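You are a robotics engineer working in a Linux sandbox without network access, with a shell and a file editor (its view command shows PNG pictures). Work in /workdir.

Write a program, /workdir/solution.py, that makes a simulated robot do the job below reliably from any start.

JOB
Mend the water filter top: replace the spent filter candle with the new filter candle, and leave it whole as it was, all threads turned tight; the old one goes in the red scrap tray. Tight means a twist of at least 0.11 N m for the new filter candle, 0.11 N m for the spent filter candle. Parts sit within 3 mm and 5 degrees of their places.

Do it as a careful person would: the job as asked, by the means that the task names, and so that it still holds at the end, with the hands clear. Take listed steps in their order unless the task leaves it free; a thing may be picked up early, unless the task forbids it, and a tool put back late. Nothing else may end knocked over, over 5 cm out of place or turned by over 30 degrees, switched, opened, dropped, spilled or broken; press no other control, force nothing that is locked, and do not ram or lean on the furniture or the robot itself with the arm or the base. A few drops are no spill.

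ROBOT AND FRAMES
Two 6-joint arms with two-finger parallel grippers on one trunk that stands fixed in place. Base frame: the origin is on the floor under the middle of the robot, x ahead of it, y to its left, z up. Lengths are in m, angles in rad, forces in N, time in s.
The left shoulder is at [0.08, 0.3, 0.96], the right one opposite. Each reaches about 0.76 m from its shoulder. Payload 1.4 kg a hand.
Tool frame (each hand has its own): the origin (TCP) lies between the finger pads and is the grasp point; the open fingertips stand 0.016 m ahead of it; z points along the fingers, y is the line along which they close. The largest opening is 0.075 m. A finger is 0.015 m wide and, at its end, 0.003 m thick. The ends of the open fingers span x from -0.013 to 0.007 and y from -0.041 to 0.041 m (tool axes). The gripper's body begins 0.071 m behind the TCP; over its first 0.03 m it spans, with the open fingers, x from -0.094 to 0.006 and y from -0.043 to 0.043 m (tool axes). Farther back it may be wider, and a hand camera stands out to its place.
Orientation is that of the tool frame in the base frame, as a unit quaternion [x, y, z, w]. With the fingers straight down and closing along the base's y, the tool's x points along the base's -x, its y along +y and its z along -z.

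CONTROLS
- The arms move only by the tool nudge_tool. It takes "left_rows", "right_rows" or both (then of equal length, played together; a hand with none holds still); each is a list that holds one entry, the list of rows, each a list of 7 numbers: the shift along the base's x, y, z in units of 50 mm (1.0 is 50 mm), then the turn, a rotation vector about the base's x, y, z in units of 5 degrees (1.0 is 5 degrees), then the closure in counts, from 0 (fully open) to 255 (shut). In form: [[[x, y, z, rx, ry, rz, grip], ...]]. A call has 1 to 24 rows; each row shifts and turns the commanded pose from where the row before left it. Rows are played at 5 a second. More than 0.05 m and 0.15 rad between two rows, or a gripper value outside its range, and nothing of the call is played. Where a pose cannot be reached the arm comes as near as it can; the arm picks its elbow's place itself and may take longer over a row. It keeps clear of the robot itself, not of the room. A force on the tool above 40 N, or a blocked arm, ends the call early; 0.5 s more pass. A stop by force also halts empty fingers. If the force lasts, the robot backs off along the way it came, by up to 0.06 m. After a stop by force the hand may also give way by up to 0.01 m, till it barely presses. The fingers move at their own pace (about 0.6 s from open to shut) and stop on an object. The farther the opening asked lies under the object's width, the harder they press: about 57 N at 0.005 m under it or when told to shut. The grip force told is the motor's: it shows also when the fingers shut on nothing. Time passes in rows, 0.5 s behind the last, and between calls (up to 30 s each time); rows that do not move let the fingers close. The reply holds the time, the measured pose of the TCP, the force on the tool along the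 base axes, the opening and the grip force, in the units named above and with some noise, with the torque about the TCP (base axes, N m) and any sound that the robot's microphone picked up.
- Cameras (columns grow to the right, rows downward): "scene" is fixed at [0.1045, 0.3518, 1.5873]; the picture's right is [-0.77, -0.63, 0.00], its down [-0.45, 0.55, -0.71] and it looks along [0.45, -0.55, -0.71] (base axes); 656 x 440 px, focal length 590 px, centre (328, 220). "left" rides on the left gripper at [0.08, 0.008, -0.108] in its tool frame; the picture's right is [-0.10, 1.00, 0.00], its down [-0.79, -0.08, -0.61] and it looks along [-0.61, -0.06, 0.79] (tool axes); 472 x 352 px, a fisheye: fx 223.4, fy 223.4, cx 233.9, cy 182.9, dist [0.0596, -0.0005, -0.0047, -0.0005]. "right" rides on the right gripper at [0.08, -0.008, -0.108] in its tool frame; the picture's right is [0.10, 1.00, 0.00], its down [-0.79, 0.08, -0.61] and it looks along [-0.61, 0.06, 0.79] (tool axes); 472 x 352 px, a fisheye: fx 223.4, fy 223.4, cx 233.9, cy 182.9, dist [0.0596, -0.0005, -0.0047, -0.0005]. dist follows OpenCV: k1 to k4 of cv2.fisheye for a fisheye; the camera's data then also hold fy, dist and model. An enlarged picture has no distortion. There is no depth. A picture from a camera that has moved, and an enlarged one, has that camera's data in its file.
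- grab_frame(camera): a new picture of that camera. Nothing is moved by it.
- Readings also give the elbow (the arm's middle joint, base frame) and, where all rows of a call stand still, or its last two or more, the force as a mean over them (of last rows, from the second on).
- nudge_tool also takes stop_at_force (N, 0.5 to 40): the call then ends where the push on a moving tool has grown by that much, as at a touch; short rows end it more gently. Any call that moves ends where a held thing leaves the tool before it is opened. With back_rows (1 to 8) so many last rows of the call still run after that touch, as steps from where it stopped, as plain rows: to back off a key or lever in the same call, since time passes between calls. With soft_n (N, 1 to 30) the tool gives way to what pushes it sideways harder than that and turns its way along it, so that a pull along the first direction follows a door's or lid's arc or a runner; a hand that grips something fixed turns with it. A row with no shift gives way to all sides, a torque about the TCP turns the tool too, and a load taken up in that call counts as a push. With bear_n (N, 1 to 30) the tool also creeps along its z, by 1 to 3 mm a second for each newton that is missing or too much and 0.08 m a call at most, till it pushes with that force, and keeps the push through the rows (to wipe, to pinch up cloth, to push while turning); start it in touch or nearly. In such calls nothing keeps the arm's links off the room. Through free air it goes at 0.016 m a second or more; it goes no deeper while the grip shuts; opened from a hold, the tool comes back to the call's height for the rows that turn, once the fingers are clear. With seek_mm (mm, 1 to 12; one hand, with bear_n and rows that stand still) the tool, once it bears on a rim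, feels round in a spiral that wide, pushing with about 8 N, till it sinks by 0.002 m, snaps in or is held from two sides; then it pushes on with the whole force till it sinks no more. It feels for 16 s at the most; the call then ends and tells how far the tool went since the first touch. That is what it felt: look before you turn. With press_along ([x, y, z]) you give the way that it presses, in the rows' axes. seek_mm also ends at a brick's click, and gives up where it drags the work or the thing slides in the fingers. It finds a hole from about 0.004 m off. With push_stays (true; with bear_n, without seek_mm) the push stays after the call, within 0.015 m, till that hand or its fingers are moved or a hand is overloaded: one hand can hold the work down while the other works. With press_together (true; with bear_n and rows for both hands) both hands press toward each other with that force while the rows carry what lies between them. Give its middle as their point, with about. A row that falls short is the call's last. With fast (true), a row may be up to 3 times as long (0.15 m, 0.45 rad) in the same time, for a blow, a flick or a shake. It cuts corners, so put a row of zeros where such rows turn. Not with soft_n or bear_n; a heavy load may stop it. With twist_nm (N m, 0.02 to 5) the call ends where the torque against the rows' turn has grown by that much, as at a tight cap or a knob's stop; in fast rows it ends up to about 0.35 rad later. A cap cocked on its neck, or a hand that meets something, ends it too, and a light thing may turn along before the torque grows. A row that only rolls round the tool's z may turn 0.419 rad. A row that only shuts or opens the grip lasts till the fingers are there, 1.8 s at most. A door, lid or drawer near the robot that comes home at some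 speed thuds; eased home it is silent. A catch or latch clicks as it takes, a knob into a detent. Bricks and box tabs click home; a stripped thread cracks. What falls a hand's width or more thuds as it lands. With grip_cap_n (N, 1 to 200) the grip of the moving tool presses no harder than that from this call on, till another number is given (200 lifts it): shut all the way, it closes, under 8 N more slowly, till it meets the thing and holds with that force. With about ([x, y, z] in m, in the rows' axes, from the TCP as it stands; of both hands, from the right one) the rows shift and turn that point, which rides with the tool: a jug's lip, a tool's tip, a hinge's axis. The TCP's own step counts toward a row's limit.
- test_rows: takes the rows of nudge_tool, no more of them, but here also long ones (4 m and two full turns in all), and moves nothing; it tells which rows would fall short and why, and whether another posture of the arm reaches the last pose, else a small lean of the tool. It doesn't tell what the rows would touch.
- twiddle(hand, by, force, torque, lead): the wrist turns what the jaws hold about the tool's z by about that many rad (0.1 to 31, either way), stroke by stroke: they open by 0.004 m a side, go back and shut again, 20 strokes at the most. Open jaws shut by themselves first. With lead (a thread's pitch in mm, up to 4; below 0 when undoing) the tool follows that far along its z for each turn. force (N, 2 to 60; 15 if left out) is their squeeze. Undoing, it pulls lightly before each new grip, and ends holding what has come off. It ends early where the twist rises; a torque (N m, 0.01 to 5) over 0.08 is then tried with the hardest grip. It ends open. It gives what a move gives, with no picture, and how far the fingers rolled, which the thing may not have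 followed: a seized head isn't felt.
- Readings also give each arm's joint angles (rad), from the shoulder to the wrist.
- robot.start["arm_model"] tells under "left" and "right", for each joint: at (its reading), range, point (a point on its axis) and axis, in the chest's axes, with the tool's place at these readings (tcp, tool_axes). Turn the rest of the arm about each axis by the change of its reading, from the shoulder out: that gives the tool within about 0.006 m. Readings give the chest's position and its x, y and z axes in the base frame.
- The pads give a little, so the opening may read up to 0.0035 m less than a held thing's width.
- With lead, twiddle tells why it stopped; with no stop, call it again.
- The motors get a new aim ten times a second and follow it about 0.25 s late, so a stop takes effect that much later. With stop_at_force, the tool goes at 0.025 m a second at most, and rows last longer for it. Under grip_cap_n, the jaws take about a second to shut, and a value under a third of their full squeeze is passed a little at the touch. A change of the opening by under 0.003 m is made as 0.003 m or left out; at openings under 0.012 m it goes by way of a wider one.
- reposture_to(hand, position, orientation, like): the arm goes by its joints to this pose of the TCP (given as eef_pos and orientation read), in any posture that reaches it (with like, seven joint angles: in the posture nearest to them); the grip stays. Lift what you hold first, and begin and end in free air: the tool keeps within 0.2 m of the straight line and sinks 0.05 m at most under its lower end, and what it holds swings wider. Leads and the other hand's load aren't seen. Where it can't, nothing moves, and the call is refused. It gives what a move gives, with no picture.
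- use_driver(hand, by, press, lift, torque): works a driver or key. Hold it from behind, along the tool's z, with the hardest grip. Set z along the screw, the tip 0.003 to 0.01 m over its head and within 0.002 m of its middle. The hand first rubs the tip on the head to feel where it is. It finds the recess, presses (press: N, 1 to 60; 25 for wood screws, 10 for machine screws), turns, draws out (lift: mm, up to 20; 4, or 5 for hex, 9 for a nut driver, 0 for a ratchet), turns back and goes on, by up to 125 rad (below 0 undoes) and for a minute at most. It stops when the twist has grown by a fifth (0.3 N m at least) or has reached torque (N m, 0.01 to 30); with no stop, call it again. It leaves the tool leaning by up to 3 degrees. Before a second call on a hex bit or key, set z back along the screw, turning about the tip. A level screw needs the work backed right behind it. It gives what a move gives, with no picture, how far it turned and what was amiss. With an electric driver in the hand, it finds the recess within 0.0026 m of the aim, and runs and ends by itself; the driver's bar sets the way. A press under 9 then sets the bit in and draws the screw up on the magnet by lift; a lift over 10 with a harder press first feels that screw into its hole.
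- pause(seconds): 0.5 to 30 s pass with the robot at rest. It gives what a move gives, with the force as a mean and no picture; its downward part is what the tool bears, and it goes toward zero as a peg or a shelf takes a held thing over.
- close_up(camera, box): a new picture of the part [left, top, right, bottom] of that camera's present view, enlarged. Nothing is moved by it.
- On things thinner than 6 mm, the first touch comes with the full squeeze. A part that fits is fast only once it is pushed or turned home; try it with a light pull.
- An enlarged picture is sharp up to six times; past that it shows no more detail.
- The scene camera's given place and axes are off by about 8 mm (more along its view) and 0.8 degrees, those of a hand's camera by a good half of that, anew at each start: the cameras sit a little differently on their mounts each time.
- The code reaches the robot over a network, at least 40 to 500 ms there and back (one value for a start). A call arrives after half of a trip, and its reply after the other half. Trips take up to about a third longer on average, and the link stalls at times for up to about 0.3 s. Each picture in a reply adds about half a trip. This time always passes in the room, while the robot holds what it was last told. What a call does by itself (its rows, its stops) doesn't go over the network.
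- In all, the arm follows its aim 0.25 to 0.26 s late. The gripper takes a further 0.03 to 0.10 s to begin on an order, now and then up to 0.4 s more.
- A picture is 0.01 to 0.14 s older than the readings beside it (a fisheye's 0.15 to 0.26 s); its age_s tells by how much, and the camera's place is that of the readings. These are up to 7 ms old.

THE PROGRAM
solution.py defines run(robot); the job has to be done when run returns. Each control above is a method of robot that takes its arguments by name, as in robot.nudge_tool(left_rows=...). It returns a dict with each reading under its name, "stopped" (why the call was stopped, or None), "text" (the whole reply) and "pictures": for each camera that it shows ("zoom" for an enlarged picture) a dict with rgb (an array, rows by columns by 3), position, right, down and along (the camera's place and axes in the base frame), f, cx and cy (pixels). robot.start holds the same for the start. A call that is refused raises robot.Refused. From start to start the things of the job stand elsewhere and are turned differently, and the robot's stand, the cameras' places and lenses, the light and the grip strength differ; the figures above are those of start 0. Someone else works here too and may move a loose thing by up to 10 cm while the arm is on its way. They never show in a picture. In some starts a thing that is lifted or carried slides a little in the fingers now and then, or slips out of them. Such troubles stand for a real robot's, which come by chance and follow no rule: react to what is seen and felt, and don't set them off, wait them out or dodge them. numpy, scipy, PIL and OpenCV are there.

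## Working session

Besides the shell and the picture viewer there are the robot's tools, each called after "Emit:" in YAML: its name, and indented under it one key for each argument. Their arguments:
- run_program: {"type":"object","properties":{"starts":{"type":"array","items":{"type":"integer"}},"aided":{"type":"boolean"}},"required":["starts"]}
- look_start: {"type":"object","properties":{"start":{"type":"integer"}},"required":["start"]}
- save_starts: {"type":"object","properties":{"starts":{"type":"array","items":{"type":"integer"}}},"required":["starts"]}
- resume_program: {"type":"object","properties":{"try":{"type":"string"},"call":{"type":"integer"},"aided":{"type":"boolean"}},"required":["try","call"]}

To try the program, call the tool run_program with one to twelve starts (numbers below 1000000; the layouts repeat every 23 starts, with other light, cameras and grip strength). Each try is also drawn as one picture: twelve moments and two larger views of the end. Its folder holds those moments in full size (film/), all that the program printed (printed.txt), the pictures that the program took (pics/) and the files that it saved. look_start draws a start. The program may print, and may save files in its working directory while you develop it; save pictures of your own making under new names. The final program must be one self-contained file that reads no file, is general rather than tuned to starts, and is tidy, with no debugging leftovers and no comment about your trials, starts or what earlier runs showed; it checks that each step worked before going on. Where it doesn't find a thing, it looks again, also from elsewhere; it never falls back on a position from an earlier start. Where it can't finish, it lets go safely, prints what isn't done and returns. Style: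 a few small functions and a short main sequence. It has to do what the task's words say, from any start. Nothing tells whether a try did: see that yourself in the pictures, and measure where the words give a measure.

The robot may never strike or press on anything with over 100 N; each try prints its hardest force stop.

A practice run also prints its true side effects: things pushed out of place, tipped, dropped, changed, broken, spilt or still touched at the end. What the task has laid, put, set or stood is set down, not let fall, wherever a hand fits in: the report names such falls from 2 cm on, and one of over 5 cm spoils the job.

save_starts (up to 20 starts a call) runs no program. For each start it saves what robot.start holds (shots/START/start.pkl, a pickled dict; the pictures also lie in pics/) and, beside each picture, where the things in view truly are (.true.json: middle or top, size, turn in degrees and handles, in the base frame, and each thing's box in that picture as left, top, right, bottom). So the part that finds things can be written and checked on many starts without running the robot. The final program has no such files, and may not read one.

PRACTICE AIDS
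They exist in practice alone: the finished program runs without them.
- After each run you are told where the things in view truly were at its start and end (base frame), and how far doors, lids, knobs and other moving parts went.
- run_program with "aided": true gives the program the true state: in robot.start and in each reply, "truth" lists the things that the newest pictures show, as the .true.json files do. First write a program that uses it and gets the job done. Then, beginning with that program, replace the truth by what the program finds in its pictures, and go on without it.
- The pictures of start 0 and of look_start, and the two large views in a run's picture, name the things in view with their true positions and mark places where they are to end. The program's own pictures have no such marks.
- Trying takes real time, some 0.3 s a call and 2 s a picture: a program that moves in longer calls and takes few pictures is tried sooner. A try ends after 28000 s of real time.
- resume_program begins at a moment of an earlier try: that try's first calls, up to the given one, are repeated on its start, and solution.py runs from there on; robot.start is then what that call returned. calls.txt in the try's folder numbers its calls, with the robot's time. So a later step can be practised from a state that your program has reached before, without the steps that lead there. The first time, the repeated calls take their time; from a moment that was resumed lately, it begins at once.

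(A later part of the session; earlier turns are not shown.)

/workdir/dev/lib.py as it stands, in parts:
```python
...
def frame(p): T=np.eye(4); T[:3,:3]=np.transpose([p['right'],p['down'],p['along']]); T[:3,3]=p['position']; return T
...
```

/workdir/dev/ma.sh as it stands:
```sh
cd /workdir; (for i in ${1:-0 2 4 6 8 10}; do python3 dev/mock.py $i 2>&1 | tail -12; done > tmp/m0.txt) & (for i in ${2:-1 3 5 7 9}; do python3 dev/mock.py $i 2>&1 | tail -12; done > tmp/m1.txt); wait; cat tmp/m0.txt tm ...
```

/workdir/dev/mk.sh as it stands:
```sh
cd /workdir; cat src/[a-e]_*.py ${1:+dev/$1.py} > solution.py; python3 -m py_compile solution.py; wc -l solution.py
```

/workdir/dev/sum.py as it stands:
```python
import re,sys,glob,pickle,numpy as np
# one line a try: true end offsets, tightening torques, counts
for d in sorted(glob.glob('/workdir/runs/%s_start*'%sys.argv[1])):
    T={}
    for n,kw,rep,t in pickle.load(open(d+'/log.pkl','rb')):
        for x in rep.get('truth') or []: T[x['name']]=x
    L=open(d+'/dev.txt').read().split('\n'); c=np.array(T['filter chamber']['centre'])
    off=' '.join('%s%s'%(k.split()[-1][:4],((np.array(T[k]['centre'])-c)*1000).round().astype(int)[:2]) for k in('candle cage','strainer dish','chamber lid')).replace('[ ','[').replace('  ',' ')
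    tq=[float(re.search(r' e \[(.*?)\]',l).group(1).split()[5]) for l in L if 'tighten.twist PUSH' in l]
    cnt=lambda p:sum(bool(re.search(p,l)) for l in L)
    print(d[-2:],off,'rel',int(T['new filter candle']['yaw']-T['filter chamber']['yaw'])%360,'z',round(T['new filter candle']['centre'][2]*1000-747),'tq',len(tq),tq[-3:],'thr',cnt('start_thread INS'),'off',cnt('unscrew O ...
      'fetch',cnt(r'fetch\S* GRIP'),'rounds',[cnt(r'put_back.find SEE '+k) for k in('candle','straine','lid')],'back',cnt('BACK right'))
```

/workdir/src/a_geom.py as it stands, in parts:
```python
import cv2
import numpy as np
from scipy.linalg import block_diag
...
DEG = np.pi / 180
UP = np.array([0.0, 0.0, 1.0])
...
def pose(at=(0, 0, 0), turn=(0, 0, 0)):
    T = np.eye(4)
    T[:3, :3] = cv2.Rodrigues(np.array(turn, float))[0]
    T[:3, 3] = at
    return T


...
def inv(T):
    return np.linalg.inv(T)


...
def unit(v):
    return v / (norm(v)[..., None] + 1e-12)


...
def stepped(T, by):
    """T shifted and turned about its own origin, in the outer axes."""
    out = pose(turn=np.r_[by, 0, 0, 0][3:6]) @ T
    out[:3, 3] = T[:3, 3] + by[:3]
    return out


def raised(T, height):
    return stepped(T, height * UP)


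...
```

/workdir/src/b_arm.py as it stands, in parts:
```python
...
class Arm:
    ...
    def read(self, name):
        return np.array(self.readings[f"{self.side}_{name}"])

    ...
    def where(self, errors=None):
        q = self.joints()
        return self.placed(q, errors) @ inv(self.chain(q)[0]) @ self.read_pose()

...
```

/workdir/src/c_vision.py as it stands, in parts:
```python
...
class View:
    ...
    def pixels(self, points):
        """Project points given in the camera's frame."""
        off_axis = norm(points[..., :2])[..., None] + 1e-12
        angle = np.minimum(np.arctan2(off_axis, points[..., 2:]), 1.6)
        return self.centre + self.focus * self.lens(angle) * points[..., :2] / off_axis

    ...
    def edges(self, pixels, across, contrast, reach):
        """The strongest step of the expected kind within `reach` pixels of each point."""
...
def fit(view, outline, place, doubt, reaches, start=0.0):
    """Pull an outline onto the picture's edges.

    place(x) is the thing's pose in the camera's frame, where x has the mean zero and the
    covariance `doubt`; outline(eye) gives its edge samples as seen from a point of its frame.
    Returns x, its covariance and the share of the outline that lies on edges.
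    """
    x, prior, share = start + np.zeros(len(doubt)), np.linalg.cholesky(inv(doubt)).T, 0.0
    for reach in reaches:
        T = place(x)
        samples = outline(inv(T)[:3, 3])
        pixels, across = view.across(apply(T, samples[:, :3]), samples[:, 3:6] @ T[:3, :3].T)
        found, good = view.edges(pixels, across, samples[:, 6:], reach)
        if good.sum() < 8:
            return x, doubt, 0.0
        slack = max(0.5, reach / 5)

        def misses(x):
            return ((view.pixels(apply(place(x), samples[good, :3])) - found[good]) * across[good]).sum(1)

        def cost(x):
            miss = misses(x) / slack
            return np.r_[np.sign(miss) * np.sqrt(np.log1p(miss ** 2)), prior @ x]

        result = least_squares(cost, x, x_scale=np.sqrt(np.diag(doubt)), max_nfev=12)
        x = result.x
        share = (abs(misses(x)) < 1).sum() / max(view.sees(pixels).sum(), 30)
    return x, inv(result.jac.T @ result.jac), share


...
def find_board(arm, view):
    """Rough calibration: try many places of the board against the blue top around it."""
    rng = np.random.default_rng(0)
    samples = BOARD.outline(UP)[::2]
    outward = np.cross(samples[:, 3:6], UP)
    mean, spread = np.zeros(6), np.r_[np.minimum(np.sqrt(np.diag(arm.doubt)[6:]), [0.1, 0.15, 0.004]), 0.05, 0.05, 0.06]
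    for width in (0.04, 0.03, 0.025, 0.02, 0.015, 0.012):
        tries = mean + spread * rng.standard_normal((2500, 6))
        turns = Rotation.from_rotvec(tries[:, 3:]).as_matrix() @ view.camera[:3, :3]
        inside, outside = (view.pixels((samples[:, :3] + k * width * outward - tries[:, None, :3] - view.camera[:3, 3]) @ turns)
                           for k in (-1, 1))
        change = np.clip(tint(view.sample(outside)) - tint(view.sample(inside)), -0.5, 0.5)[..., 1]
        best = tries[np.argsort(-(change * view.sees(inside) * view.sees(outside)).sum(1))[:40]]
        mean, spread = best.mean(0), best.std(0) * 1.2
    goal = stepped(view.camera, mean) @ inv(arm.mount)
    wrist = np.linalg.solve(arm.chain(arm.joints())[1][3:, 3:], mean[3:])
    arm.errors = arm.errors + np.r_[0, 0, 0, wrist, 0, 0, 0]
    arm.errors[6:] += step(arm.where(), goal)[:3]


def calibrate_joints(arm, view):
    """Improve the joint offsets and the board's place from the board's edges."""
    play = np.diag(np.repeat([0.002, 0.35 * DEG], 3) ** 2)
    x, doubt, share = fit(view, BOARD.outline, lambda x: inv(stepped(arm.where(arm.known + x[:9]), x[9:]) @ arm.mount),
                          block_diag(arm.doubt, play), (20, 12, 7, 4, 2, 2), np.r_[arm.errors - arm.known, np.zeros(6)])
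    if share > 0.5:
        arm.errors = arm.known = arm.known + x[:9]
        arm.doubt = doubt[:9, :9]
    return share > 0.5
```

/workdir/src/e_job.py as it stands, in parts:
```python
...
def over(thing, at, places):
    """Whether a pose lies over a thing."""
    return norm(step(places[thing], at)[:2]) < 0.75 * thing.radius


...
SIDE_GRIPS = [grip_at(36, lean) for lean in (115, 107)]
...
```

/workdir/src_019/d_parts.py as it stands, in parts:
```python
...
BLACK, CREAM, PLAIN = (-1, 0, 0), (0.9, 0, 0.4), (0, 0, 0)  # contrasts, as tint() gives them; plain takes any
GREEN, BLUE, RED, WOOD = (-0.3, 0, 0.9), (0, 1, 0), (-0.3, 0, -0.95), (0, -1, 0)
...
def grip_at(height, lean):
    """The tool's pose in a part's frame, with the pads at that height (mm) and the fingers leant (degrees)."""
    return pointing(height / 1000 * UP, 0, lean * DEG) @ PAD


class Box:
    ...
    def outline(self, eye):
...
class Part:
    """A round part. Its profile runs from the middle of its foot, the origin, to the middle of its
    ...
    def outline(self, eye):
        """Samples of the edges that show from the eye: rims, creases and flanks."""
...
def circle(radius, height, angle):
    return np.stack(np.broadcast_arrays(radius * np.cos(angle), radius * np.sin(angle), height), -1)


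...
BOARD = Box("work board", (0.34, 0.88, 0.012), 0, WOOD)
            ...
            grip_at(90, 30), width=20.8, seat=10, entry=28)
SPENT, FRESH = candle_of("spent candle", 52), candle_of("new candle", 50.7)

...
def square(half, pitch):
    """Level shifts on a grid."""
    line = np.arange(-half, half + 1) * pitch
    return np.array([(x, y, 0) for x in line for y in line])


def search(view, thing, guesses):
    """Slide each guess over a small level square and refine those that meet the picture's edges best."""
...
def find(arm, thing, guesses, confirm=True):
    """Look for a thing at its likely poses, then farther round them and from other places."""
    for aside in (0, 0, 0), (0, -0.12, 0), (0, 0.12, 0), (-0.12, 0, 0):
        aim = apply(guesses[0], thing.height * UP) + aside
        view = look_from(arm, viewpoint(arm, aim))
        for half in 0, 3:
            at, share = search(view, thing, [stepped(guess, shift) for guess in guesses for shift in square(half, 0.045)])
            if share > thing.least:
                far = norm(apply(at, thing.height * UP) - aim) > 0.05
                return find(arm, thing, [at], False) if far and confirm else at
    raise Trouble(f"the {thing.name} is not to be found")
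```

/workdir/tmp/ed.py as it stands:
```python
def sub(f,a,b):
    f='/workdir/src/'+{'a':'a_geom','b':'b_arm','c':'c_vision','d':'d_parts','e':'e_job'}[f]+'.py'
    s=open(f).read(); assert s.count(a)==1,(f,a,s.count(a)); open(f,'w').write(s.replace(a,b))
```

```bash
cd /workdir && bash dev/mk.sh && awk 'length>120{print FILENAME":"FNR": "length}' src/*.py; awk 'length>120{print}' src/*.py; python3 -m pyflakes solution.py 2>&1 | head
```

```text
1124 solution.py
src/c_vision.py:36: 126
src/c_vision.py:160: 128
src/d_parts.py:75: 121
src/d_parts.py:93: 122
src/d_parts.py:98: 121
src/d_parts.py:99: 124
src/d_parts.py:102: 126
src/d_parts.py:182: 122
src/e_job.py:7: 124
src/e_job.py:314: 121
src/e_job.py:315: 129
        return cv2.remap(self.smooth, flat, None, cv2.INTER_LINEAR, None, cv2.BORDER_REPLICATE).reshape(*pixels.shape[:-1], 3)
        inside, outside = (view.pixels((samples[:, :3] + k * width * outward - tries[:, None, :3] - view.camera[:3, 3]) @ turns)
                ring = np.c_[circle(*corner, toward + angles), circle(1, 0, toward + angles + np.pi / 2), unit(contrast)]
CHAMBER = Part("chamber", [(0, 0, PLAIN), (84.6, 0, PLAIN), (84.6, 121.7, PLAIN), (83.6, 121.7, PLAIN), (83.6, 11, PLAIN),
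DISH = Part("strainer dish", [(0, 0, CREAM), (75, 0, CREAM), (80, 17.5, CREAM), (88.9, 17.5, CREAM), (88.9, 18.6, CREAM),
                              (77.7, 18.6, CREAM), (74.2, 1, CREAM), (25, 1, CREAM), (25, 18.5, CREAM), (23.3, 18.6, GREEN),
CAGE = Part("candle cage", [(0, 0, BLUE), (33.6, 0, BLUE), (33.6, 78.1, BLUE), (10.7, 78.1, BLUE), (10.7, 94, BLUE), (0, 94)],
            at, share = search(view, thing, [stepped(guess, shift) for guess in guesses for shift in square(half, 0.045)])
ASIDE = np.array([(0, 0, 0), (2, 0, 0), (-2, 0, 0), (0, 2, 0), (0, -2, 0)]) / 1000  # where a part that stands high is tried
    options = [(at @ pose(turn=spin * DEG * UP), flip @ grip, abs(spin)) for spin in (0, 15, -15) for grip in SIDE_GRIPS]
    return max(((min(arm.room(at @ grip, raised(at @ grip, 0.045)), 0.25) - spin / 200, at, grip) for at, grip, spin in options),
python3.13: No module named pyflakes
```

```bash
cd /workdir && python3 - <<'E'
exec(open('/workdir/tmp/ed.py').read())
sub('a','import cv2\n','''"""Replace the spent candle of a water filter top and put the top together again.

Each arm first calibrates itself against the work board with its hand camera. Things are found by
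fitting their outlines to that camera's pictures. The right arm takes the top apart and rebuilds it;
the left one picks up the new candle and hands it over.
"""
import cv2
''')
sub('c','''        return cv2.remap(self.smooth, flat, None, cv2.INTER_LINEAR, None, cv2.BORDER_REPLICATE).reshape(*pixels.shape[:-1], 3)
''','''        colours = cv2.remap(self.smooth, flat, None, cv2.INTER_LINEAR, None, cv2.BORDER_REPLICATE)
        return colours.reshape(*pixels.shape[:-1], 3)
''')
sub('c','''        inside, outside = (view.pixels((samples[:, :3] + k * width * outward - tries[:, None, :3] - view.camera[:3, 3]) @ turns)
                           for k in (-1, 1))
''','''        rim = samples[:, :3] - tries[:, None, :3] - view.camera[:3, 3]
        inside, outside = (view.pixels((rim + side * width * outward) @ turns) for side in (-1, 1))
''')
sub('c','''    mean, spread = np.zeros(6), np.r_[np.minimum(np.sqrt(np.diag(arm.doubt)[6:]), [0.1, 0.15, 0.004]), 0.05, 0.05, 0.06]
''','''    mean = np.zeros(6)
    spread = np.r_[np.minimum(np.sqrt(np.diag(arm.doubt)[6:]), [0.1, 0.15, 0.004]), 0.05, 0.05, 0.06]
''')
sub('c','''    covariance `doubt`; outline(eye) gives its edge samples as seen from a point of its frame.
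    Returns x, its covariance and the share of the outline that lies on edges.
''','''    covariance `doubt`; outline(eye) gives its edge samples as seen from a point of its frame.
    Each round looks for edges within its reach (pixels), the first one at x = start.
    Returns x, its covariance and the share of the outline that lies on edges.
''')
sub('c','''    x, doubt, share = fit(view, BOARD.outline, lambda x: inv(stepped(arm.where(arm.known + x[:9]), x[9:]) @ arm.mount),
                          block_diag(arm.doubt, play), (20, 12, 7, 4, 2, 2), np.r_[arm.errors - arm.known, np.zeros(6)])
''','''    x, doubt, share = fit(view, BOARD.outline,
                          lambda x: inv(stepped(arm.where(arm.known + x[:9]), x[9:]) @ arm.mount),
                          block_diag(arm.doubt, play), (20, 12, 7, 4, 2, 2), np.r_[arm.errors - arm.known, np.zeros(6)])
''')
sub('d','''                ring = np.c_[circle(*corner, toward + angles), circle(1, 0, toward + angles + np.pi / 2), unit(contrast)]
                samples.append(ring[rim | crease])
''','''                along = circle(1, 0, toward + angles + np.pi / 2)
                samples.append(np.c_[circle(*corner, toward + angles), along, unit(contrast)][rim | crease])
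''')
s=open('/workdir/src/d_parts.py').read()
a=s.index('CHAMBER = Part'); b=s.index('SPENT, FRESH =')
sub('d',s[a:b],'''CHAMBER = Part("chamber",
               [(0, 0, PLAIN), (84.6, 0, PLAIN), (84.6, 121.7, PLAIN), (83.6, 121.7, PLAIN), (83.6, 11, PLAIN),
                (29, 11, BLACK), (29, 22.6, BLACK), (9.4, 22.6, (-1.5, 0, 0)), (0, 15)], least=0.45)
LID = Part("lid",
           [(0, 0, PLAIN), (92, 0, PLAIN), (92, 8.6, PLAIN), (45, 28, PLAIN), (10.8, 31, BLACK),
            (12.6, 36.6, BLACK), (12.6, 47.2, BLACK), (10, 49.8, BLACK), (0, 49.8)],
           grip_at(43.5, 30), width=25.3, seat=117, entry=14, play=4)
DISH = Part("strainer dish",
            [(0, 0, CREAM), (75, 0, CREAM), (80, 17.5, CREAM), (88.9, 17.5, CREAM), (88.9, 18.6, CREAM),
             (77.7, 18.6, CREAM), (74.2, 1, CREAM), (25, 1, CREAM), (25, 18.5, CREAM), (23.3, 18.6, GREEN),
             (23.3, 30, GREEN), (20.8, 34.8, GREEN), (16.5, 34.8, (-0.3, 0, 0)), (0, 34.8)],
            grip_at(17, 30), width=52.8, seat=105, entry=10, play=4, least=0.62)
CAGE = Part("candle cage",
            [(0, 0, BLUE), (33.6, 0, BLUE), (33.6, 78.1, BLUE), (10.7, 78.1, BLUE), (10.7, 94, BLUE), (0, 94)],
            grip_at(90, 30), width=20.8, seat=10, entry=28)
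''')
sub('d','''        for half in 0, 3:
            at, share = search(view, thing, [stepped(guess, shift) for guess in guesses for shift in square(half, 0.045)])
''','''        for shifts in square(0, 0), square(3, 0.045):
            at, share = search(view, thing, [stepped(guess, shift) for guess in guesses for shift in shifts])
''')
sub('e','''ASIDE = np.array([(0, 0, 0), (2, 0, 0), (-2, 0, 0), (0, 2, 0), (0, -2, 0)]) / 1000  # where a part that stands high is tried
''','''ASIDE = np.array([(0, 0, 0), (2, 0, 0), (-2, 0, 0), (0, 2, 0), (0, -2, 0)]) / 1000  # tried in turn where a part sticks
''')
sub('e','''    options = [(at @ pose(turn=spin * DEG * UP), flip @ grip, abs(spin)) for spin in (0, 15, -15) for grip in SIDE_GRIPS]
    return max(((min(arm.room(at @ grip, raised(at @ grip, 0.045)), 0.25) - spin / 200, at, grip) for at, grip, spin in options),
               key=lambda option: option[0])
''','''    options = []
    for spin in 0, 15, -15:
        for grip in SIDE_GRIPS:
            spun = at @ pose(turn=spin * DEG * UP)
            room = arm.room(spun @ flip @ grip, raised(spun @ flip @ grip, 0.045))
            options.append((min(room, 0.25) - abs(spin) / 200, spun, flip @ grip))
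    return max(options, key=lambda option: option[0])
''')
E
bash dev/mk.sh; awk 'length>120{print FILENAME":"FNR": "$0}' src/*.py; bash dev/ma.sh "1" "2"; bash dev/mk.sh rec2
```

```text
1142 solution.py
== 1 time 664 calls 302 pics 59 {'new c': [-3.0, -200.0, 21.0], 'lid': [-3.0, -200.0, 119.0], 'strai': [-3.0, -200.0, 107.0], 'candl': [-3.0, -200.0, 12.0], 'spent': [31.0, 71.0, 5.0]}
== 2 time 660 calls 298 pics 60 {'new c': [-3.0, -200.0, 21.0], 'lid': [-3.0, -200.0, 119.0], 'strai': [-3.0, -200.0, 107.0], 'candl': [-3.0, -200.0, 12.0], 'spent': [-61.0, 115.0, 5.0]}
    scrap.stand_in_tray.line_up unseen scrap tray 0.550
1207 solution.py
```

Emit:
run_program:
  starts: [138,139,140,141,142,143,144,145,146,147,148,149]
  aided: true

```text
start 138: the program ran to its end; ended at 712 s after 450 calls; force stops 0; side effects: none; picture: runs/020_start138/film.png
truly, at the start (base frame, m): chamber lid middle [0.547, -0.31, 0.889], turned -90.0 degrees; new filter candle middle [0.505, 0.145, 0.774], turned 13.0 degrees; red scrap tray top [0.532, -0.123, 0.751], turned 66.0 degrees; filter chamber middle [0.547, -0.31, 0.808], turned -90.0 degrees; scrap tray middle [0.532, -0.123, 0.762], turned -24.0 degrees; filter work board middle [0.547, -0.11, 0.748], turned -90.0 degrees
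truly, at the end (base frame, m): candle cage middle [0.546, -0.309, 0.804], turned -90.0 degrees; strainer dish middle [0.544, -0.307, 0.862], turned -90.0 degrees; chamber lid middle [0.546, -0.307, 0.889], turned -91.0 degrees; new filter candle middle [0.545, -0.308, 0.795], turned 107.0 degrees; spent filter candle middle [0.536, -0.122, 0.785], turned -69.0 degrees; red scrap tray top [0.532, -0.123, 0.751], turned 66.0 degrees; filter chamber middle [0.545, -0.308, 0.808], turned -90.0 degrees; scrap tray middle [0.532, -0.123, 0.762], turned -24.0 degrees; filter work board middle [0.547, -0.11, 0.748], turned -90.0 degrees
calls 451 pictures 60 time 711.7 real 1537

start 139: the program ran to its end; ended at 878 s after 512 calls; force stops 0; side effects: none; picture: runs/020_start139/film.png
truly, at the start (base frame, m): chamber lid middle [0.497, -0.21, 0.889], turned -90.0 degrees; new filter candle middle [0.478, 0.26, 0.774], turned 141.0 degrees; red scrap tray top [0.516, 0.066, 0.751], turned 14.0 degrees; scrap tray middle [0.516, 0.066, 0.762], turned -76.0 degrees
truly, at the end (base frame, m): candle cage middle [0.494, -0.211, 0.804], turned -90.0 degrees; strainer dish middle [0.493, -0.211, 0.862], turned -91.0 degrees; carbon cartridge middle [0.493, -0.212, 0.871], turned -91.0 degrees; chamber lid middle [0.494, -0.212, 0.889], turned -94.0 degrees; new filter candle middle [0.495, -0.211, 0.795], turned 125.0 degrees; spent filter candle middle [0.517, 0.066, 0.785], turned -65.0 degrees; red scrap tray top [0.516, 0.066, 0.751], turned 14.0 degrees; filter chamber middle [0.495, -0.211, 0.808], turned -93.0 degrees; scrap tray middle [0.516, 0.066, 0.762], turned -76.0 degrees
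the lid is not where it was
calls 513 pictures 66 time 877.8 real 1858

start 140: the program ran to its end; ended at 854 s after 467 calls; force stops 0; side effects: none; picture: runs/020_start140/film.png
truly, at the start (base frame, m): chamber lid middle [0.497, -0.21, 0.889], turned -90.0 degrees; new filter candle middle [0.46, 0.299, 0.774], turned 96.0 degrees; red scrap tray top [0.426, 0.114, 0.751], turned 137.0 degrees; filter chamber middle [0.497, -0.21, 0.808], turned -90.0 degrees; scrap tray middle [0.426, 0.114, 0.762], turned 47.0 degrees; filter work board middle [0.497, -0.01, 0.748], turned -90.0 degrees
truly, at the end (base frame, m): candle cage middle [0.491, -0.208, 0.804], turned -91.0 degrees; strainer dish middle [0.491, -0.208, 0.862], turned -90.0 degrees; chamber lid middle [0.492, -0.209, 0.889], turned -89.0 degrees; new filter candle middle [0.491, -0.208, 0.795], turned 113.0 degrees; spent filter candle middle [0.426, 0.119, 0.785], turned -51.0 degrees; red scrap tray top [0.428, 0.116, 0.751], turned 137.0 degrees; filter chamber middle [0.491, -0.208, 0.808], turned -99.0 degrees; scrap tray middle [0.428, 0.116, 0.762], turned 47.0 degrees
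calls 468 pictures 62 time 854.0 real 1909

start 141: the program ran to its end; ended at 716 s after 438 calls; force stops 0; side effects: none; picture: runs/020_start141/film.png
truly, at the start (base frame, m): chamber lid middle [0.547, -0.36, 0.889], turned -90.0 degrees; new filter candle middle [0.507, 0.055, 0.774], turned -102.0 degrees; red scrap tray top [0.502, -0.084, 0.751], turned -89.0 degrees; filter chamber middle [0.547, -0.36, 0.808], turned -90.0 degrees; washing basket middle [0.62, 0.455, 0.78], turned 0.0 degrees; green school t-shirt middle [0.623, 0.461, 0.769], its own corners (two of the hem, then the upper outer ends) [[0.636, 0.428, 0.745], [0.64, 0.454, 0.74], [0.708, 0.519, 0.74], [0.521, 0.434, 0.74]], the middle of its top edge [0.605, 0.505, 0.741], 22% lying open
truly, at the end (base frame, m): candle cage middle [0.547, -0.36, 0.804], turned -88.0 degrees; strainer dish middle [0.547, -0.36, 0.862], turned -90.0 degrees; chamber lid middle [0.547, -0.359, 0.889], turned -86.0 degrees; new filter candle middle [0.547, -0.361, 0.795], turned 88.0 degrees; spent filter candle middle [0.505, -0.082, 0.785], turned -53.0 degrees; red scrap tray top [0.502, -0.084, 0.751], turned -89.0 degrees; filter chamber middle [0.547, -0.361, 0.808], turned -105.0 degrees; scrap tray middle [0.502, -0.084, 0.762], turned -179.0 degrees; filter work board middle [0.547, -0.16, 0.748], turned -90.0 degrees; washing basket middle [0.62, 0.455, 0.78], turned 0.0 degrees; green school t-shirt middle [0.623, 0.461, 0.769], its own corners (two of the hem, then the upper outer ends) [[0.636, 0.428, 0.745], [0.64, 0.454, 0.74], [0.708, 0.519, 0.74], [0.521, 0.434, 0.74]], the middle of its top edge [0.605, 0.505, 0.741], 22% lying open
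calls 439 pictures 58 time 716.4 real 1560

start 142: the program ran to its end; ended at 860 s after 515 calls; force stops 0; side effects: none; picture: runs/020_start142/film.png
truly, at the start (base frame, m): chamber lid middle [0.547, -0.36, 0.889], turned -90.0 degrees; new filter candle middle [0.525, 0.168, 0.774], turned -118.0 degrees; red scrap tray top [0.547, -0.108, 0.751], turned 97.0 degrees; washing basket middle [0.62, 0.455, 0.78], turned 0.0 degrees; green school t-shirt middle [0.623, 0.461, 0.769], its own corners (two of the hem, then the upper outer ends) [[0.636, 0.428, 0.745], [0.64, 0.454, 0.74], [0.708, 0.519, 0.74], [0.521, 0.434, 0.74]], the middle of its top edge [0.605, 0.505, 0.741], 22% lying open
truly, at the end (base frame, m): candle cage middle [0.546, -0.359, 0.804], turned -87.0 degrees; strainer dish middle [0.545, -0.359, 0.862], turned -90.0 degrees; chamber lid middle [0.545, -0.36, 0.889], turned -99.0 degrees; new filter candle middle [0.545, -0.36, 0.795], turned 100.0 degrees; spent filter candle middle [0.559, -0.103, 0.785], turned -64.0 degrees; red scrap tray top [0.547, -0.108, 0.751], turned 97.0 degrees; filter chamber middle [0.545, -0.36, 0.808], turned -97.0 degrees; filter work board middle [0.547, -0.16, 0.748], turned -90.0 degrees; scrap tray middle [0.547, -0.108, 0.762], turned 7.0 degrees; washing basket middle [0.62, 0.455, 0.78], turned 0.0 degrees; green school t-shirt middle [0.623, 0.461, 0.769], its own corners (two of the hem, then the upper outer ends) [[0.636, 0.428, 0.745], [0.64, 0.454, 0.74], [0.708, 0.519, 0.74], [0.521, 0.434, 0.74]], the middle of its top edge [0.605, 0.505, 0.741], 22% lying open
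the lid is not where it was
calls 516 pictures 63 time 860.1 real 1926

start 143: the program ran to its end; ended at 932 s after 487 calls; force stops 0; side effects: none; picture: runs/020_start143/film.png
truly, at the start (base frame, m): chamber lid middle [0.497, -0.31, 0.889], turned -90.0 degrees; new filter candle middle [0.484, 0.198, 0.774], turned -46.0 degrees; red scrap tray top [0.41, 0.018, 0.751], turned 10.0 degrees; filter chamber middle [0.497, -0.31, 0.808], turned -90.0 degrees; scrap tray middle [0.41, 0.018, 0.762], turned -80.0 degrees; filter work board middle [0.497, -0.11, 0.748], turned -90.0 degrees; washing basket middle [0.57, 0.505, 0.78], turned 0.0 degrees; green school t-shirt middle [0.573, 0.511, 0.769], its own corners (two of the hem, then the upper outer ends) [[0.586, 0.478, 0.745], [0.59, 0.504, 0.74], [0.658, 0.569, 0.74], [0.471, 0.484, 0.74]], the middle of its top edge [0.555, 0.555, 0.741], 22% lying open
truly, at the end (base frame, m): candle cage middle [0.491, -0.308, 0.804], turned -88.0 degrees; strainer dish middle [0.49, -0.307, 0.862], turned -90.0 degrees; chamber lid middle [0.49, -0.31, 0.889], turned -89.0 degrees; new filter candle middle [0.491, -0.307, 0.795], turned 105.0 degrees; spent filter candle middle [0.41, 0.018, 0.785], turned -41.0 degrees; red scrap tray top [0.412, 0.019, 0.751], turned 9.0 degrees; filter chamber middle [0.491, -0.307, 0.808], turned -95.0 degrees; scrap tray middle [0.412, 0.019, 0.762], turned -81.0 degrees; filter work board middle [0.497, -0.11, 0.748], turned -90.0 degrees; washing basket middle [0.57, 0.505, 0.78], turned 0.0 degrees; green school t-shirt middle [0.573, 0.511, 0.769], its own corners (two of the hem, then the upper outer ends) [[0.586, 0.478, 0.745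], [0.59, 0.504, 0.74], [0.658, 0.569, 0.74], [0.471, 0.484, 0.74]], the middle of its top edge [0.555, 0.555, 0.741], 22% lying open
calls 488 pictures 62 time 931.8 real 1910

start 144: the program ran to its end; ended at 856 s after 495 calls; force stops 0; side effects: none; picture: runs/020_start144/film.png
truly, at the start (base frame, m): chamber lid middle [0.547, -0.36, 0.889], turned -90.0 degrees; new filter candle middle [0.498, 0.117, 0.774], turned -151.0 degrees; red scrap tray top [0.596, -0.148, 0.751], turned -74.0 degrees; filter chamber middle [0.547, -0.36, 0.808], turned -90.0 degrees; filter work board middle [0.547, -0.16, 0.748], turned -90.0 degrees; washing basket middle [0.62, 0.455, 0.78], turned 0.0 degrees; green school t-shirt middle [0.623, 0.461, 0.769], its own corners (two of the hem, then the upper outer ends) [[0.636, 0.428, 0.745], [0.64, 0.454, 0.74], [0.708, 0.519, 0.74], [0.521, 0.434, 0.74]], the middle of its top edge [0.605, 0.505, 0.741], 22% lying open; scrap tray middle [0.596, -0.148, 0.762], turned -164.0 degrees
truly, at the end (base frame, m): candle cage middle [0.547, -0.357, 0.804], turned -88.0 degrees; strainer dish middle [0.545, -0.356, 0.862], turned -85.0 degrees; chamber lid middle [0.546, -0.357, 0.889], turned -88.0 degrees; new filter candle middle [0.546, -0.357, 0.795], turned 84.0 degrees; spent filter candle middle [0.603, -0.145, 0.785], turned -61.0 degrees; red scrap tray top [0.598, -0.148, 0.751], turned -74.0 degrees; filter chamber middle [0.546, -0.357, 0.808], turned -98.0 degrees; filter work board middle [0.547, -0.16, 0.748], turned -90.0 degrees; scrap tray middle [0.598, -0.148, 0.762], turned -164.0 degrees; washing basket middle [0.62, 0.455, 0.78], turned 0.0 degrees; green school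 t-shirt middle [0.623, 0.461, 0.769], its own corners (two of the hem, then the upper outer ends) [[0.636, 0.428, 0.745], [0.64, 0.454, 0.74], [0.708, 0.519, 0.74], [0.521, 0.434, 0.74]], the middle of its top edge [0.605, 0.505, 0.741], 22% lying open
calls 496 pictures 62 time 855.9 real 1931

start 145: the program ran to its end; ended at 719 s after 450 calls; force stops 0; side effects: none; picture: runs/020_start145/film.png
truly, at the start (base frame, m): chamber lid middle [0.397, -0.26, 0.889], turned -90.0 degrees; new filter candle middle [0.408, 0.266, 0.774], turned -18.0 degrees; red scrap tray top [0.431, -0.011, 0.751], turned -139.0 degrees; filter chamber middle [0.397, -0.26, 0.808], turned -90.0 degrees; filter work board middle [0.397, -0.06, 0.748], turned -90.0 degrees; scrap tray middle [0.431, -0.011, 0.762], turned 131.0 degrees; washing basket middle [0.47, 0.555, 0.78], turned 0.0 degrees; green school t-shirt middle [0.473, 0.561, 0.769], its own corners (two of the hem, then the upper outer ends) [[0.486, 0.528, 0.745], [0.49, 0.554, 0.74], [0.558, 0.619, 0.74], [0.371, 0.534, 0.74]], the middle of its top edge [0.455, 0.605, 0.741], 22% lying open
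truly, at the end (base frame, m): candle cage middle [0.397, -0.26, 0.804], turned -94.0 degrees; strainer dish middle [0.396, -0.26, 0.862], turned -93.0 degrees; chamber lid middle [0.397, -0.26, 0.889], turned -90.0 degrees; new filter candle middle [0.396, -0.259, 0.795], turned -49.0 degrees; spent filter candle middle [0.436, -0.007, 0.785], turned -63.0 degrees; red scrap tray top [0.431, -0.011, 0.751], turned -139.0 degrees; filter chamber middle [0.396, -0.259, 0.808], turned -98.0 degrees; filter work board middle [0.397, -0.06, 0.748], turned -90.0 degrees; washing basket middle [0.47, 0.555, 0.78], turned 0.0 degrees; green school t-shirt middle [0.473, 0.561, 0.769], its own corners (two of the hem, then the upper outer ends) [[0.486, 0.528, 0.745], [0.49, 0.554, 0.74], [0.558, 0.619, 0.74], [0.371, 0.534, 0.74]], the middle of its top edge [0.455, 0.605, 0.741], 22% lying open; scrap tray middle [0.431, -0.011, 0.762], turned 131.0 degrees
calls 451 pictures 56 time 719.0 real 1585

start 146: the program ran to its end; ended at 759 s after 469 calls; force stops 0; side effects: none; picture: runs/020_start146/film.png
truly, at the start (base frame, m): chamber lid middle [0.497, -0.36, 0.889], turned -90.0 degrees; new filter candle middle [0.502, 0.064, 0.774], turned 17.0 degrees; red scrap tray top [0.493, -0.172, 0.751], turned -68.0 degrees; green school t-shirt middle [0.573, 0.461, 0.769], its own corners (two of the hem, then the upper outer ends) [[0.586, 0.428, 0.745], [0.59, 0.454, 0.74], [0.658, 0.519, 0.74], [0.471, 0.434, 0.74]], the middle of its top edge [0.555, 0.505, 0.741], 22% lying open; washing basket middle [0.57, 0.455, 0.78], turned 0.0 degrees
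truly, at the end (base frame, m): candle cage middle [0.494, -0.35, 0.804], turned -89.0 degrees; strainer dish middle [0.494, -0.349, 0.862], turned -89.0 degrees; carbon cartridge middle [0.494, -0.349, 0.871], turned -89.0 degrees; chamber lid middle [0.495, -0.35, 0.889], turned -89.0 degrees; new filter candle middle [0.494, -0.351, 0.795], turned 86.0 degrees; spent filter candle middle [0.496, -0.17, 0.785], turned -67.0 degrees; red scrap tray top [0.493, -0.172, 0.751], turned -68.0 degrees; filter chamber middle [0.494, -0.351, 0.808], turned -105.0 degrees; scrap tray middle [0.493, -0.172, 0.762], turned -158.0 degrees; filter work board middle [0.497, -0.16, 0.748], turned -90.0 degrees; green school t-shirt middle [0.573, 0.461, 0.769], its own corners (two of the hem, then the upper outer ends) [[0.586, 0.428, 0.745], [0.59, 0.454, 0.74], [0.658, 0.519, 0.74], [0.471, 0.434, 0.74]], the middle of its top edge [0.555, 0.505, 0.741], 22% lying open; washing basket middle [0.57, 0.455, 0.78], turned 0.0 degrees
calls 470 pictures 60 time 759.2 real 1723

start 147: the program ran to its end; ended at 765 s after 447 calls; force stops 0; side effects: none; picture: runs/020_start147/film.png
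truly, at the start (base frame, m): chamber lid middle [0.547, -0.31, 0.889], turned -90.0 degrees; new filter candle middle [0.545, 0.16, 0.774], turned 94.0 degrees; red scrap tray top [0.477, 0.004, 0.751], turned -131.0 degrees; filter chamber middle [0.547, -0.31, 0.808], turned -90.0 degrees; filter work board middle [0.547, -0.11, 0.748], turned -90.0 degrees; scrap tray middle [0.477, 0.004, 0.762], turned 139.0 degrees
truly, at the end (base frame, m): candle cage middle [0.547, -0.303, 0.804], turned -89.0 degrees; strainer dish middle [0.546, -0.304, 0.862], turned -90.0 degrees; chamber lid middle [0.545, -0.304, 0.889], turned -90.0 degrees; new filter candle middle [0.545, -0.303, 0.795], turned 111.0 degrees; spent filter candle middle [0.478, 0.006, 0.785], turned -50.0 degrees; red scrap tray top [0.477, 0.004, 0.751], turned -131.0 degrees; filter chamber middle [0.545, -0.303, 0.808], turned -92.0 degrees; filter work board middle [0.547, -0.11, 0.748], turned -90.0 degrees; scrap tray middle [0.477, 0.004, 0.762], turned 139.0 degrees
calls 448 pictures 61 time 764.9 real 1655

start 148: the program ran to its end; ended at 750 s after 458 calls; force stops 0; side effects: none; picture: runs/020_start148/film.png
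truly, at the start (base frame, m): chamber lid middle [0.497, -0.26, 0.889], turned -90.0 degrees; new filter candle middle [0.497, 0.183, 0.774], turned 13.0 degrees; red scrap tray top [0.421, 0.029, 0.751], turned 159.0 degrees; filter chamber middle [0.497, -0.26, 0.808], turned -90.0 degrees; scrap tray middle [0.421, 0.029, 0.762], turned 69.0 degrees; filter work board middle [0.497, -0.06, 0.748], turned -90.0 degrees
truly, at the end (base frame, m): candle cage middle [0.499, -0.26, 0.804], turned -92.0 degrees; strainer dish middle [0.498, -0.26, 0.862], turned -91.0 degrees; carbon cartridge middle [0.498, -0.26, 0.871], turned -91.0 degrees; chamber lid middle [0.5, -0.26, 0.889], turned -91.0 degrees; new filter candle middle [0.499, -0.259, 0.795], turned 115.0 degrees; spent filter candle middle [0.423, 0.032, 0.785], turned -56.0 degrees; red scrap tray top [0.421, 0.029, 0.751], turned 159.0 degrees; filter chamber middle [0.499, -0.259, 0.808], turned -89.0 degrees; scrap tray middle [0.421, 0.029, 0.762], turned 69.0 degrees; filter work board middle [0.497, -0.06, 0.748], turned -90.0 degrees; washing basket middle [0.57, 0.555, 0.78], turned 0.0 degrees; green school t-shirt middle [0.573, 0.561, 0.769], its own corners (two of the hem, then the upper outer ends) [[0.586, 0.528, 0.745], [0.59, 0.554, 0.74], [0.658, 0.619, 0.74], [0.471, 0.534, 0.74]], the middle of its top edge [0.555, 0.605, 0.741], 22% lying open
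calls 459 pictures 59 time 750.0 real 1645

start 149: the program ran to its end; ended at 878 s after 454 calls; force stops 0; side effects: none; picture: runs/020_start149/film.png
truly, at the start (base frame, m): chamber lid middle [0.447, -0.31, 0.889], turned -90.0 degrees; new filter candle middle [0.429, 0.233, 0.774], turned 8.0 degrees; red scrap tray top [0.417, 0.002, 0.751], turned -36.0 degrees; green school t-shirt middle [0.523, 0.511, 0.769], its own corners (two of the hem, then the upper outer ends) [[0.536, 0.478, 0.745], [0.54, 0.504, 0.74], [0.608, 0.569, 0.74], [0.421, 0.484, 0.74]], the middle of its top edge [0.505, 0.555, 0.741], 22% lying open; washing basket middle [0.52, 0.505, 0.78], turned 0.0 degrees; scrap tray middle [0.417, 0.002, 0.762], turned -126.0 degrees; filter chamber middle [0.447, -0.31, 0.808], turned -90.0 degrees
truly, at the end (base frame, m): candle cage middle [0.448, -0.306, 0.804], turned -90.0 degrees; strainer dish middle [0.448, -0.306, 0.862], turned -90.0 degrees; carbon cartridge middle [0.448, -0.307, 0.871], turned -90.0 degrees; chamber lid middle [0.448, -0.307, 0.889], turned -89.0 degrees; new filter candle middle [0.447, -0.307, 0.795], turned 150.0 degrees; spent filter candle middle [0.434, 0.012, 0.785], turned -43.0 degrees; red scrap tray top [0.418, 0.003, 0.751], turned -36.0 degrees; filter chamber middle [0.447, -0.307, 0.808], turned -100.0 degrees; filter work board middle [0.447, -0.11, 0.748], turned -90.0 degrees; washing basket middle [0.52, 0.505, 0.78], turned 0.0 degrees; green school t-shirt middle [0.523, 0.511, 0.769], its own corners (two of the hem, then the upper outer ends) [[0.536, 0.478, 0.745], [0.54, 0.504, 0.74], [0.608, 0.569, 0.74], [0.421, 0.484, 0.74]], the middle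 of its top edge [0.505, 0.555, 0.741], 22% lying open; scrap tray middle [0.418, 0.003, 0.762], turned -126.0 degrees
calls 455 pictures 58 time 877.9 real 1835
```

```bash
cd /workdir; python3 dev/sum.py 020; grep -h "BACK right" runs/020_start*/dev.txt | cut -c1-150; for r in 139 142; do grep -B3 -A6 "BACK right" runs/020_start$r/dev.txt | sed -E 's/ +/ /g' | cut -c1-200; echo; done; python3 - <<'E'
import glob,re,collections,numpy as np
S=collections.defaultdict(list)
for f in sorted(glob.glob('/workdir/runs/020_start*/dev.txt')):
    for l in open(f):
        m=re.match(r'\d+ \d+ (\S+) SEE (.{3,7}?) (\d\.\d\d)',l)
        if m: S[m.group(1),m.group(2)].append(float(m.group(3)))
for k,v in sorted(S.items()): print(k,len(v),'med %.2f'%np.median(v),sorted(v)[:4])
E
```

```text
38 cage[1 -1] dish[-1 1] lid[1 1] rel 197 z 48 tq 26 [1.0, 1.4, 1.4] thr 1 off 1 fetch 1 rounds [1, 1, 2] back 0
39 cage[-1 0] dish[-2 0] lid[-1 -1] rel 218 z 48 tq 26 [0.9, 1.3, 2.4] thr 1 off 1 fetch 2 rounds [1, 1, 2] back 1
40 cage[0 0] dish[0 0] lid[1 -1] rel 212 z 48 tq 27 [1.0, 1.6, 2.1] thr 1 off 1 fetch 2 rounds [1, 1, 1] back 0
41 cage[0 1] dish[0 1] lid[0 2] rel 193 z 48 tq 28 [1.3, 1.8, 2.3] thr 1 off 1 fetch 1 rounds [1, 1, 1] back 0
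42 cage[1 1] dish[0 1] lid[0 0] rel 197 z 48 tq 28 [0.9, 1.7, 2.5] thr 2 off 1 fetch 1 rounds [1, 1, 2] back 1
43 cage[0 -1] dish[-1 0] lid[-1 -3] rel 200 z 48 tq 28 [1.2, 1.8, 2.5] thr 1 off 1 fetch 1 rounds [1, 1, 3] back 0
44 cage[1 0] dish[-1 1] lid[0 0] rel 182 z 48 tq 27 [0.8, 2.0, 1.6] thr 1 off 1 fetch 1 rounds [1, 1, 3] back 0
45 cage[1 -1] dish[0 -1] lid[1 -1] rel 49 z 48 tq 28 [1.1, 1.6, 2.0] thr 1 off 1 fetch 1 rounds [1, 1, 1] back 0
46 cage[0 1] dish[0 2] lid[1 1] rel 191 z 48 tq 29 [1.2, 1.9, 2.5] thr 1 off 1 fetch 2 rounds [1, 1, 1] back 0
47 cage[2 0] dish[1 -1] lid[0 -1] rel 203 z 48 tq 26 [0.8, 1.4, 1.8] thr 1 off 1 fetch 2 rounds [1, 1, 1] back 0
48 cage[0 -1] dish[-1 -1] lid[1 -1] rel 204 z 48 tq 26 [0.9, 1.3, 1.6] thr 1 off 1 fetch 1 rounds [1, 1, 2] back 0
49 cage[1 1] dish[1 1] lid[1 0] rel 250 z 48 tq 28 [0.9, 1.9, 3.0] thr 1 off 1 fetch 1 rounds [1, 1, 1] back 0
452 785  BACK right the lid is not where it was
452 766  BACK right the lid is not where it was
444 772 put_back.follow_chamber.find SEE straine 0.82 [ -2.2 -199.4 121.7] tilt [-0.1 0. ] T[ -2. -202. 115.] y-91 t0 T[ -2. -201. 61.] y-93 t0
448 779 put_back.take.find SEE lid 0.82 [-142.6 -550.2 14.1] tilt [ 0.8 -0.2] T[-143. -545. 13.] y-143 t0 
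452 785 put_back.take.pick SEE lid 0.24 [-143.5 -533.1 15.4] tilt [-0.4 0. ] T[ -88. -564. 13.] y-145 t0 
452 785 BACK right the lid is not where it was
452 785 BACK left the lid is not where it was
456 793 put_back.follow_chamber.find SEE straine 0.84 [ -1.9 -199.5 122.4] tilt [-0.2 0. ] T[ -2. -202. 115.] y-91 t0 T[ -2. -201. 61.] y-93 t0
460 800 put_back.take.find SEE lid 0.34 [-137.2 -541.4 12.8] tilt [-2.5 -0.4] T[ -88. -564. 13.] y-145 t0 
460 800 put_back.take.find SEE lid 0.95 [ -86.4 -569.7 12.3] tilt [0.4 0. ] T[ -88. -564. 13.] y-145 t0 
464 805 put_back.take.find.find SEE lid 0.93 [ -88.3 -567.8 14.1] tilt [ 0.8 -0.2] T[ -88. -564. 13.] y-145 t0 
469 812 put_back.take.pick SEE lid 0.95 [ -86.2 -566.7 16.2] tilt [0.1 0.5] T[ -88. -564. 13.] y-145 t0 

443 752 put_back.follow_chamber.find SEE straine 0.84 [ -1.3 -198.7 120.4] tilt [-0.5 -0.1] T[ -2. -199. 115.] y-90 t0 T[ -2. -200. 61.] y-97 t0
447 759 put_back.take.find SEE lid 0.89 [-137.2 -550. 18.5] tilt [0. 1.3] T[-140. -542. 13.] y-132 t0 
452 766 put_back.take.pick SEE lid 0.28 [-121.9 -540.9 15.8] tilt [-1.2 -2.3] T[ -60. -559. 13.] y-135 t0 
452 766 BACK right the lid is not where it was
452 766 BACK left the lid is not where it was
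456 774 put_back.follow_chamber.find SEE straine 0.84 [ -1.1 -198.4 120.2] tilt [-0.5 -0.1] T[ -2. -199. 115.] y-90 t0 T[ -2. -200. 61.] y-97 t0
460 780 put_back.take.find SEE lid 0.29 [-132.7 -535.6 23.8] tilt [-1.4 2. ] T[ -60. -559. 13.] y-135 t0 
460 780 put_back.take.find SEE lid 0.94 [ -54.2 -567.6 15.9] tilt [0.5 0.6] T[ -60. -559. 13.] y-135 t0 
464 786 put_back.take.find.find SEE lid 0.85 [ -55. -566.4 17.8] tilt [-0.2 0.9] T[ -60. -559. 13.] y-135 t0 
472 796 put_back.take.pick SEE lid 0.99 [ -56.7 -568.8 19.6] tilt [-0.4 1.2] T[ -60. -559. 13.] y-135 t0 

('lift_out.set_aside.hover.check_hold', 'candle ') 12 med 0.82 [0.58, 0.77, 0.78, 0.8]
('lift_out.set_aside.hover.check_hold', 'lid') 12 med 0.85 [0.78, 0.8, 0.81, 0.83]
('lift_out.set_aside.hover.check_hold', 'straine') 12 med 0.71 [0.69, 0.69, 0.69, 0.7]
('lift_out.set_aside.set_down', 'candle ') 12 med 0.83 [0.73, 0.78, 0.8, 0.81]
('lift_out.set_aside.set_down', 'lid') 12 med 0.99 [0.97, 0.97, 0.98, 0.98]
('lift_out.set_aside.set_down', 'straine') 12 med 0.74 [0.71, 0.73, 0.73, 0.73]
('lift_out.take_out.find', 'candle ') 12 med 0.88 [0.8, 0.84, 0.86, 0.87]
('lift_out.take_out.find', 'lid') 12 med 0.89 [0.85, 0.85, 0.87, 0.88]
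('lift_out.take_out.find', 'straine') 12 med 0.84 [0.81, 0.81, 0.82, 0.84]
('lift_out.take_out.pick', 'candle ') 12 med 0.78 [0.73, 0.73, 0.74, 0.76]
('lift_out.take_out.pick', 'lid') 12 med 0.90 [0.87, 0.88, 0.89, 0.89]
('lift_out.take_out.pick', 'straine') 12 med 0.77 [0.74, 0.74, 0.76, 0.76]
('put_back.find', 'candle ') 12 med 0.86 [0.78, 0.8, 0.83, 0.86]
('put_back.find', 'lid') 20 med 0.90 [0.83, 0.84, 0.87, 0.88]
('put_back.find', 'straine') 12 med 0.83 [0.8, 0.81, 0.82, 0.82]
('put_back.follow_chamber.find', 'candle ') 12 med 0.88 [0.8, 0.83, 0.84, 0.86]
('put_back.follow_chamber.find', 'new can') 12 med 0.72 [0.65, 0.65, 0.67, 0.69]
('put_back.follow_chamber.find', 'straine') 14 med 0.84 [0.82, 0.82, 0.82, 0.83]
('put_back.hover.check_hold', 'candle ') 12 med 0.78 [0.68, 0.69, 0.73, 0.77]
('put_back.hover.check_hold', 'lid') 12 med 0.72 [0.51, 0.65, 0.65, 0.67]
('put_back.hover.check_hold', 'straine') 12 med 0.65 [0.59, 0.61, 0.62, 0.62]
('put_back.pick', 'lid') 8 med 0.90 [0.85, 0.88, 0.88, 0.89]
('put_back.take.find', 'candle ') 12 med 0.91 [0.83, 0.87, 0.89, 0.9]
('put_back.take.find', 'lid') 16 med 0.90 [0.29, 0.34, 0.82, 0.87]
('put_back.take.find', 'straine') 12 med 0.81 [0.78, 0.79, 0.8, 0.8]
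('put_back.take.find.find', 'lid') 2 med 0.89 [0.85, 0.93]
('put_back.take.pick', 'candle ') 12 med 0.85 [0.76, 0.76, 0.78, 0.83]
('put_back.take.pick', 'lid') 14 med 0.96 [0.24, 0.28, 0.94, 0.94]
('put_back.take.pick', 'straine') 12 med 0.74 [0.7, 0.71, 0.72, 0.73]
('scrap.find', 'scrap t') 12 med 0.91 [0.81, 0.84, 0.84, 0.87]
('scrap.stand_in_tray.find', 'scrap t') 12 med 0.93 [0.87, 0.89, 0.89, 0.89]
('scrap.stand_in_tray.line_up', 'scrap t') 12 med 0.92 [0.78, 0.8, 0.86, 0.88]
('scrap.stand_in_tray.line_up.hover.check_hold', 'spent c') 12 med 0.69 [0.63, 0.65, 0.68, 0.68]
('scrap.stand_in_tray.set_down', 'spent c') 12 med 0.77 [0.69, 0.71, 0.71, 0.72]
('start_thread.comes_off', 'chamber') 22 med 0.45 [0.21, 0.21, 0.23, 0.24]
('start_thread.find', 'chamber') 12 med 0.71 [0.62, 0.65, 0.68, 0.7]
('start_thread.hand_over.check_hold', 'new can') 12 med 0.69 [0.26, 0.62, 0.65, 0.66]
('start_thread.hand_over.fetch.find', 'new can') 25 med 0.83 [0.25, 0.27, 0.27, 0.31]
('start_thread.hand_over.fetch.find.find', 'new can') 9 med 0.88 [0.77, 0.81, 0.83, 0.86]
('start_thread.hand_over.fetch.lay_down.set_down', 'new can') 4 med 0.79 [0.75, 0.77, 0.81, 0.84]
('start_thread.hand_over.fetch.pick', 'new can') 16 med 0.73 [0.68, 0.69, 0.7, 0.71]
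('start_thread.hand_over.pick', 'new can') 25 med 0.66 [0.39, 0.58, 0.58, 0.61]
('start_thread.line_up', 'chamber') 13 med 0.66 [0.58, 0.6, 0.62, 0.63]
('start_thread.line_up.hover.check_hold', 'new can') 13 med 0.63 [0.49, 0.58, 0.58, 0.59]
('survey.find', 'lid') 12 med 0.91 [0.83, 0.85, 0.87, 0.88]
('survey.find', 'scrap t') 21 med 0.86 [0.25, 0.28, 0.31, 0.34]
('survey.find.find', 'scrap t') 9 med 0.88 [0.84, 0.84, 0.88, 0.88]
('tighten.take.find', 'new can') 12 med 0.70 [0.63, 0.64, 0.64, 0.66]
('tighten.take.pick', 'new can') 12 med 0.67 [0.62, 0.63, 0.63, 0.64]
('unscrew.comes_off', 'chamber') 24 med 0.51 [0.3, 0.33, 0.35, 0.36]
('unscrew.take_out.find', 'spent c') 12 med 0.73 [0.7, 0.71, 0.71, 0.72]
('unscrew.take_out.pick', 'spent c') 12 med 0.72 [0.61, 0.63, 0.68, 0.71]
```

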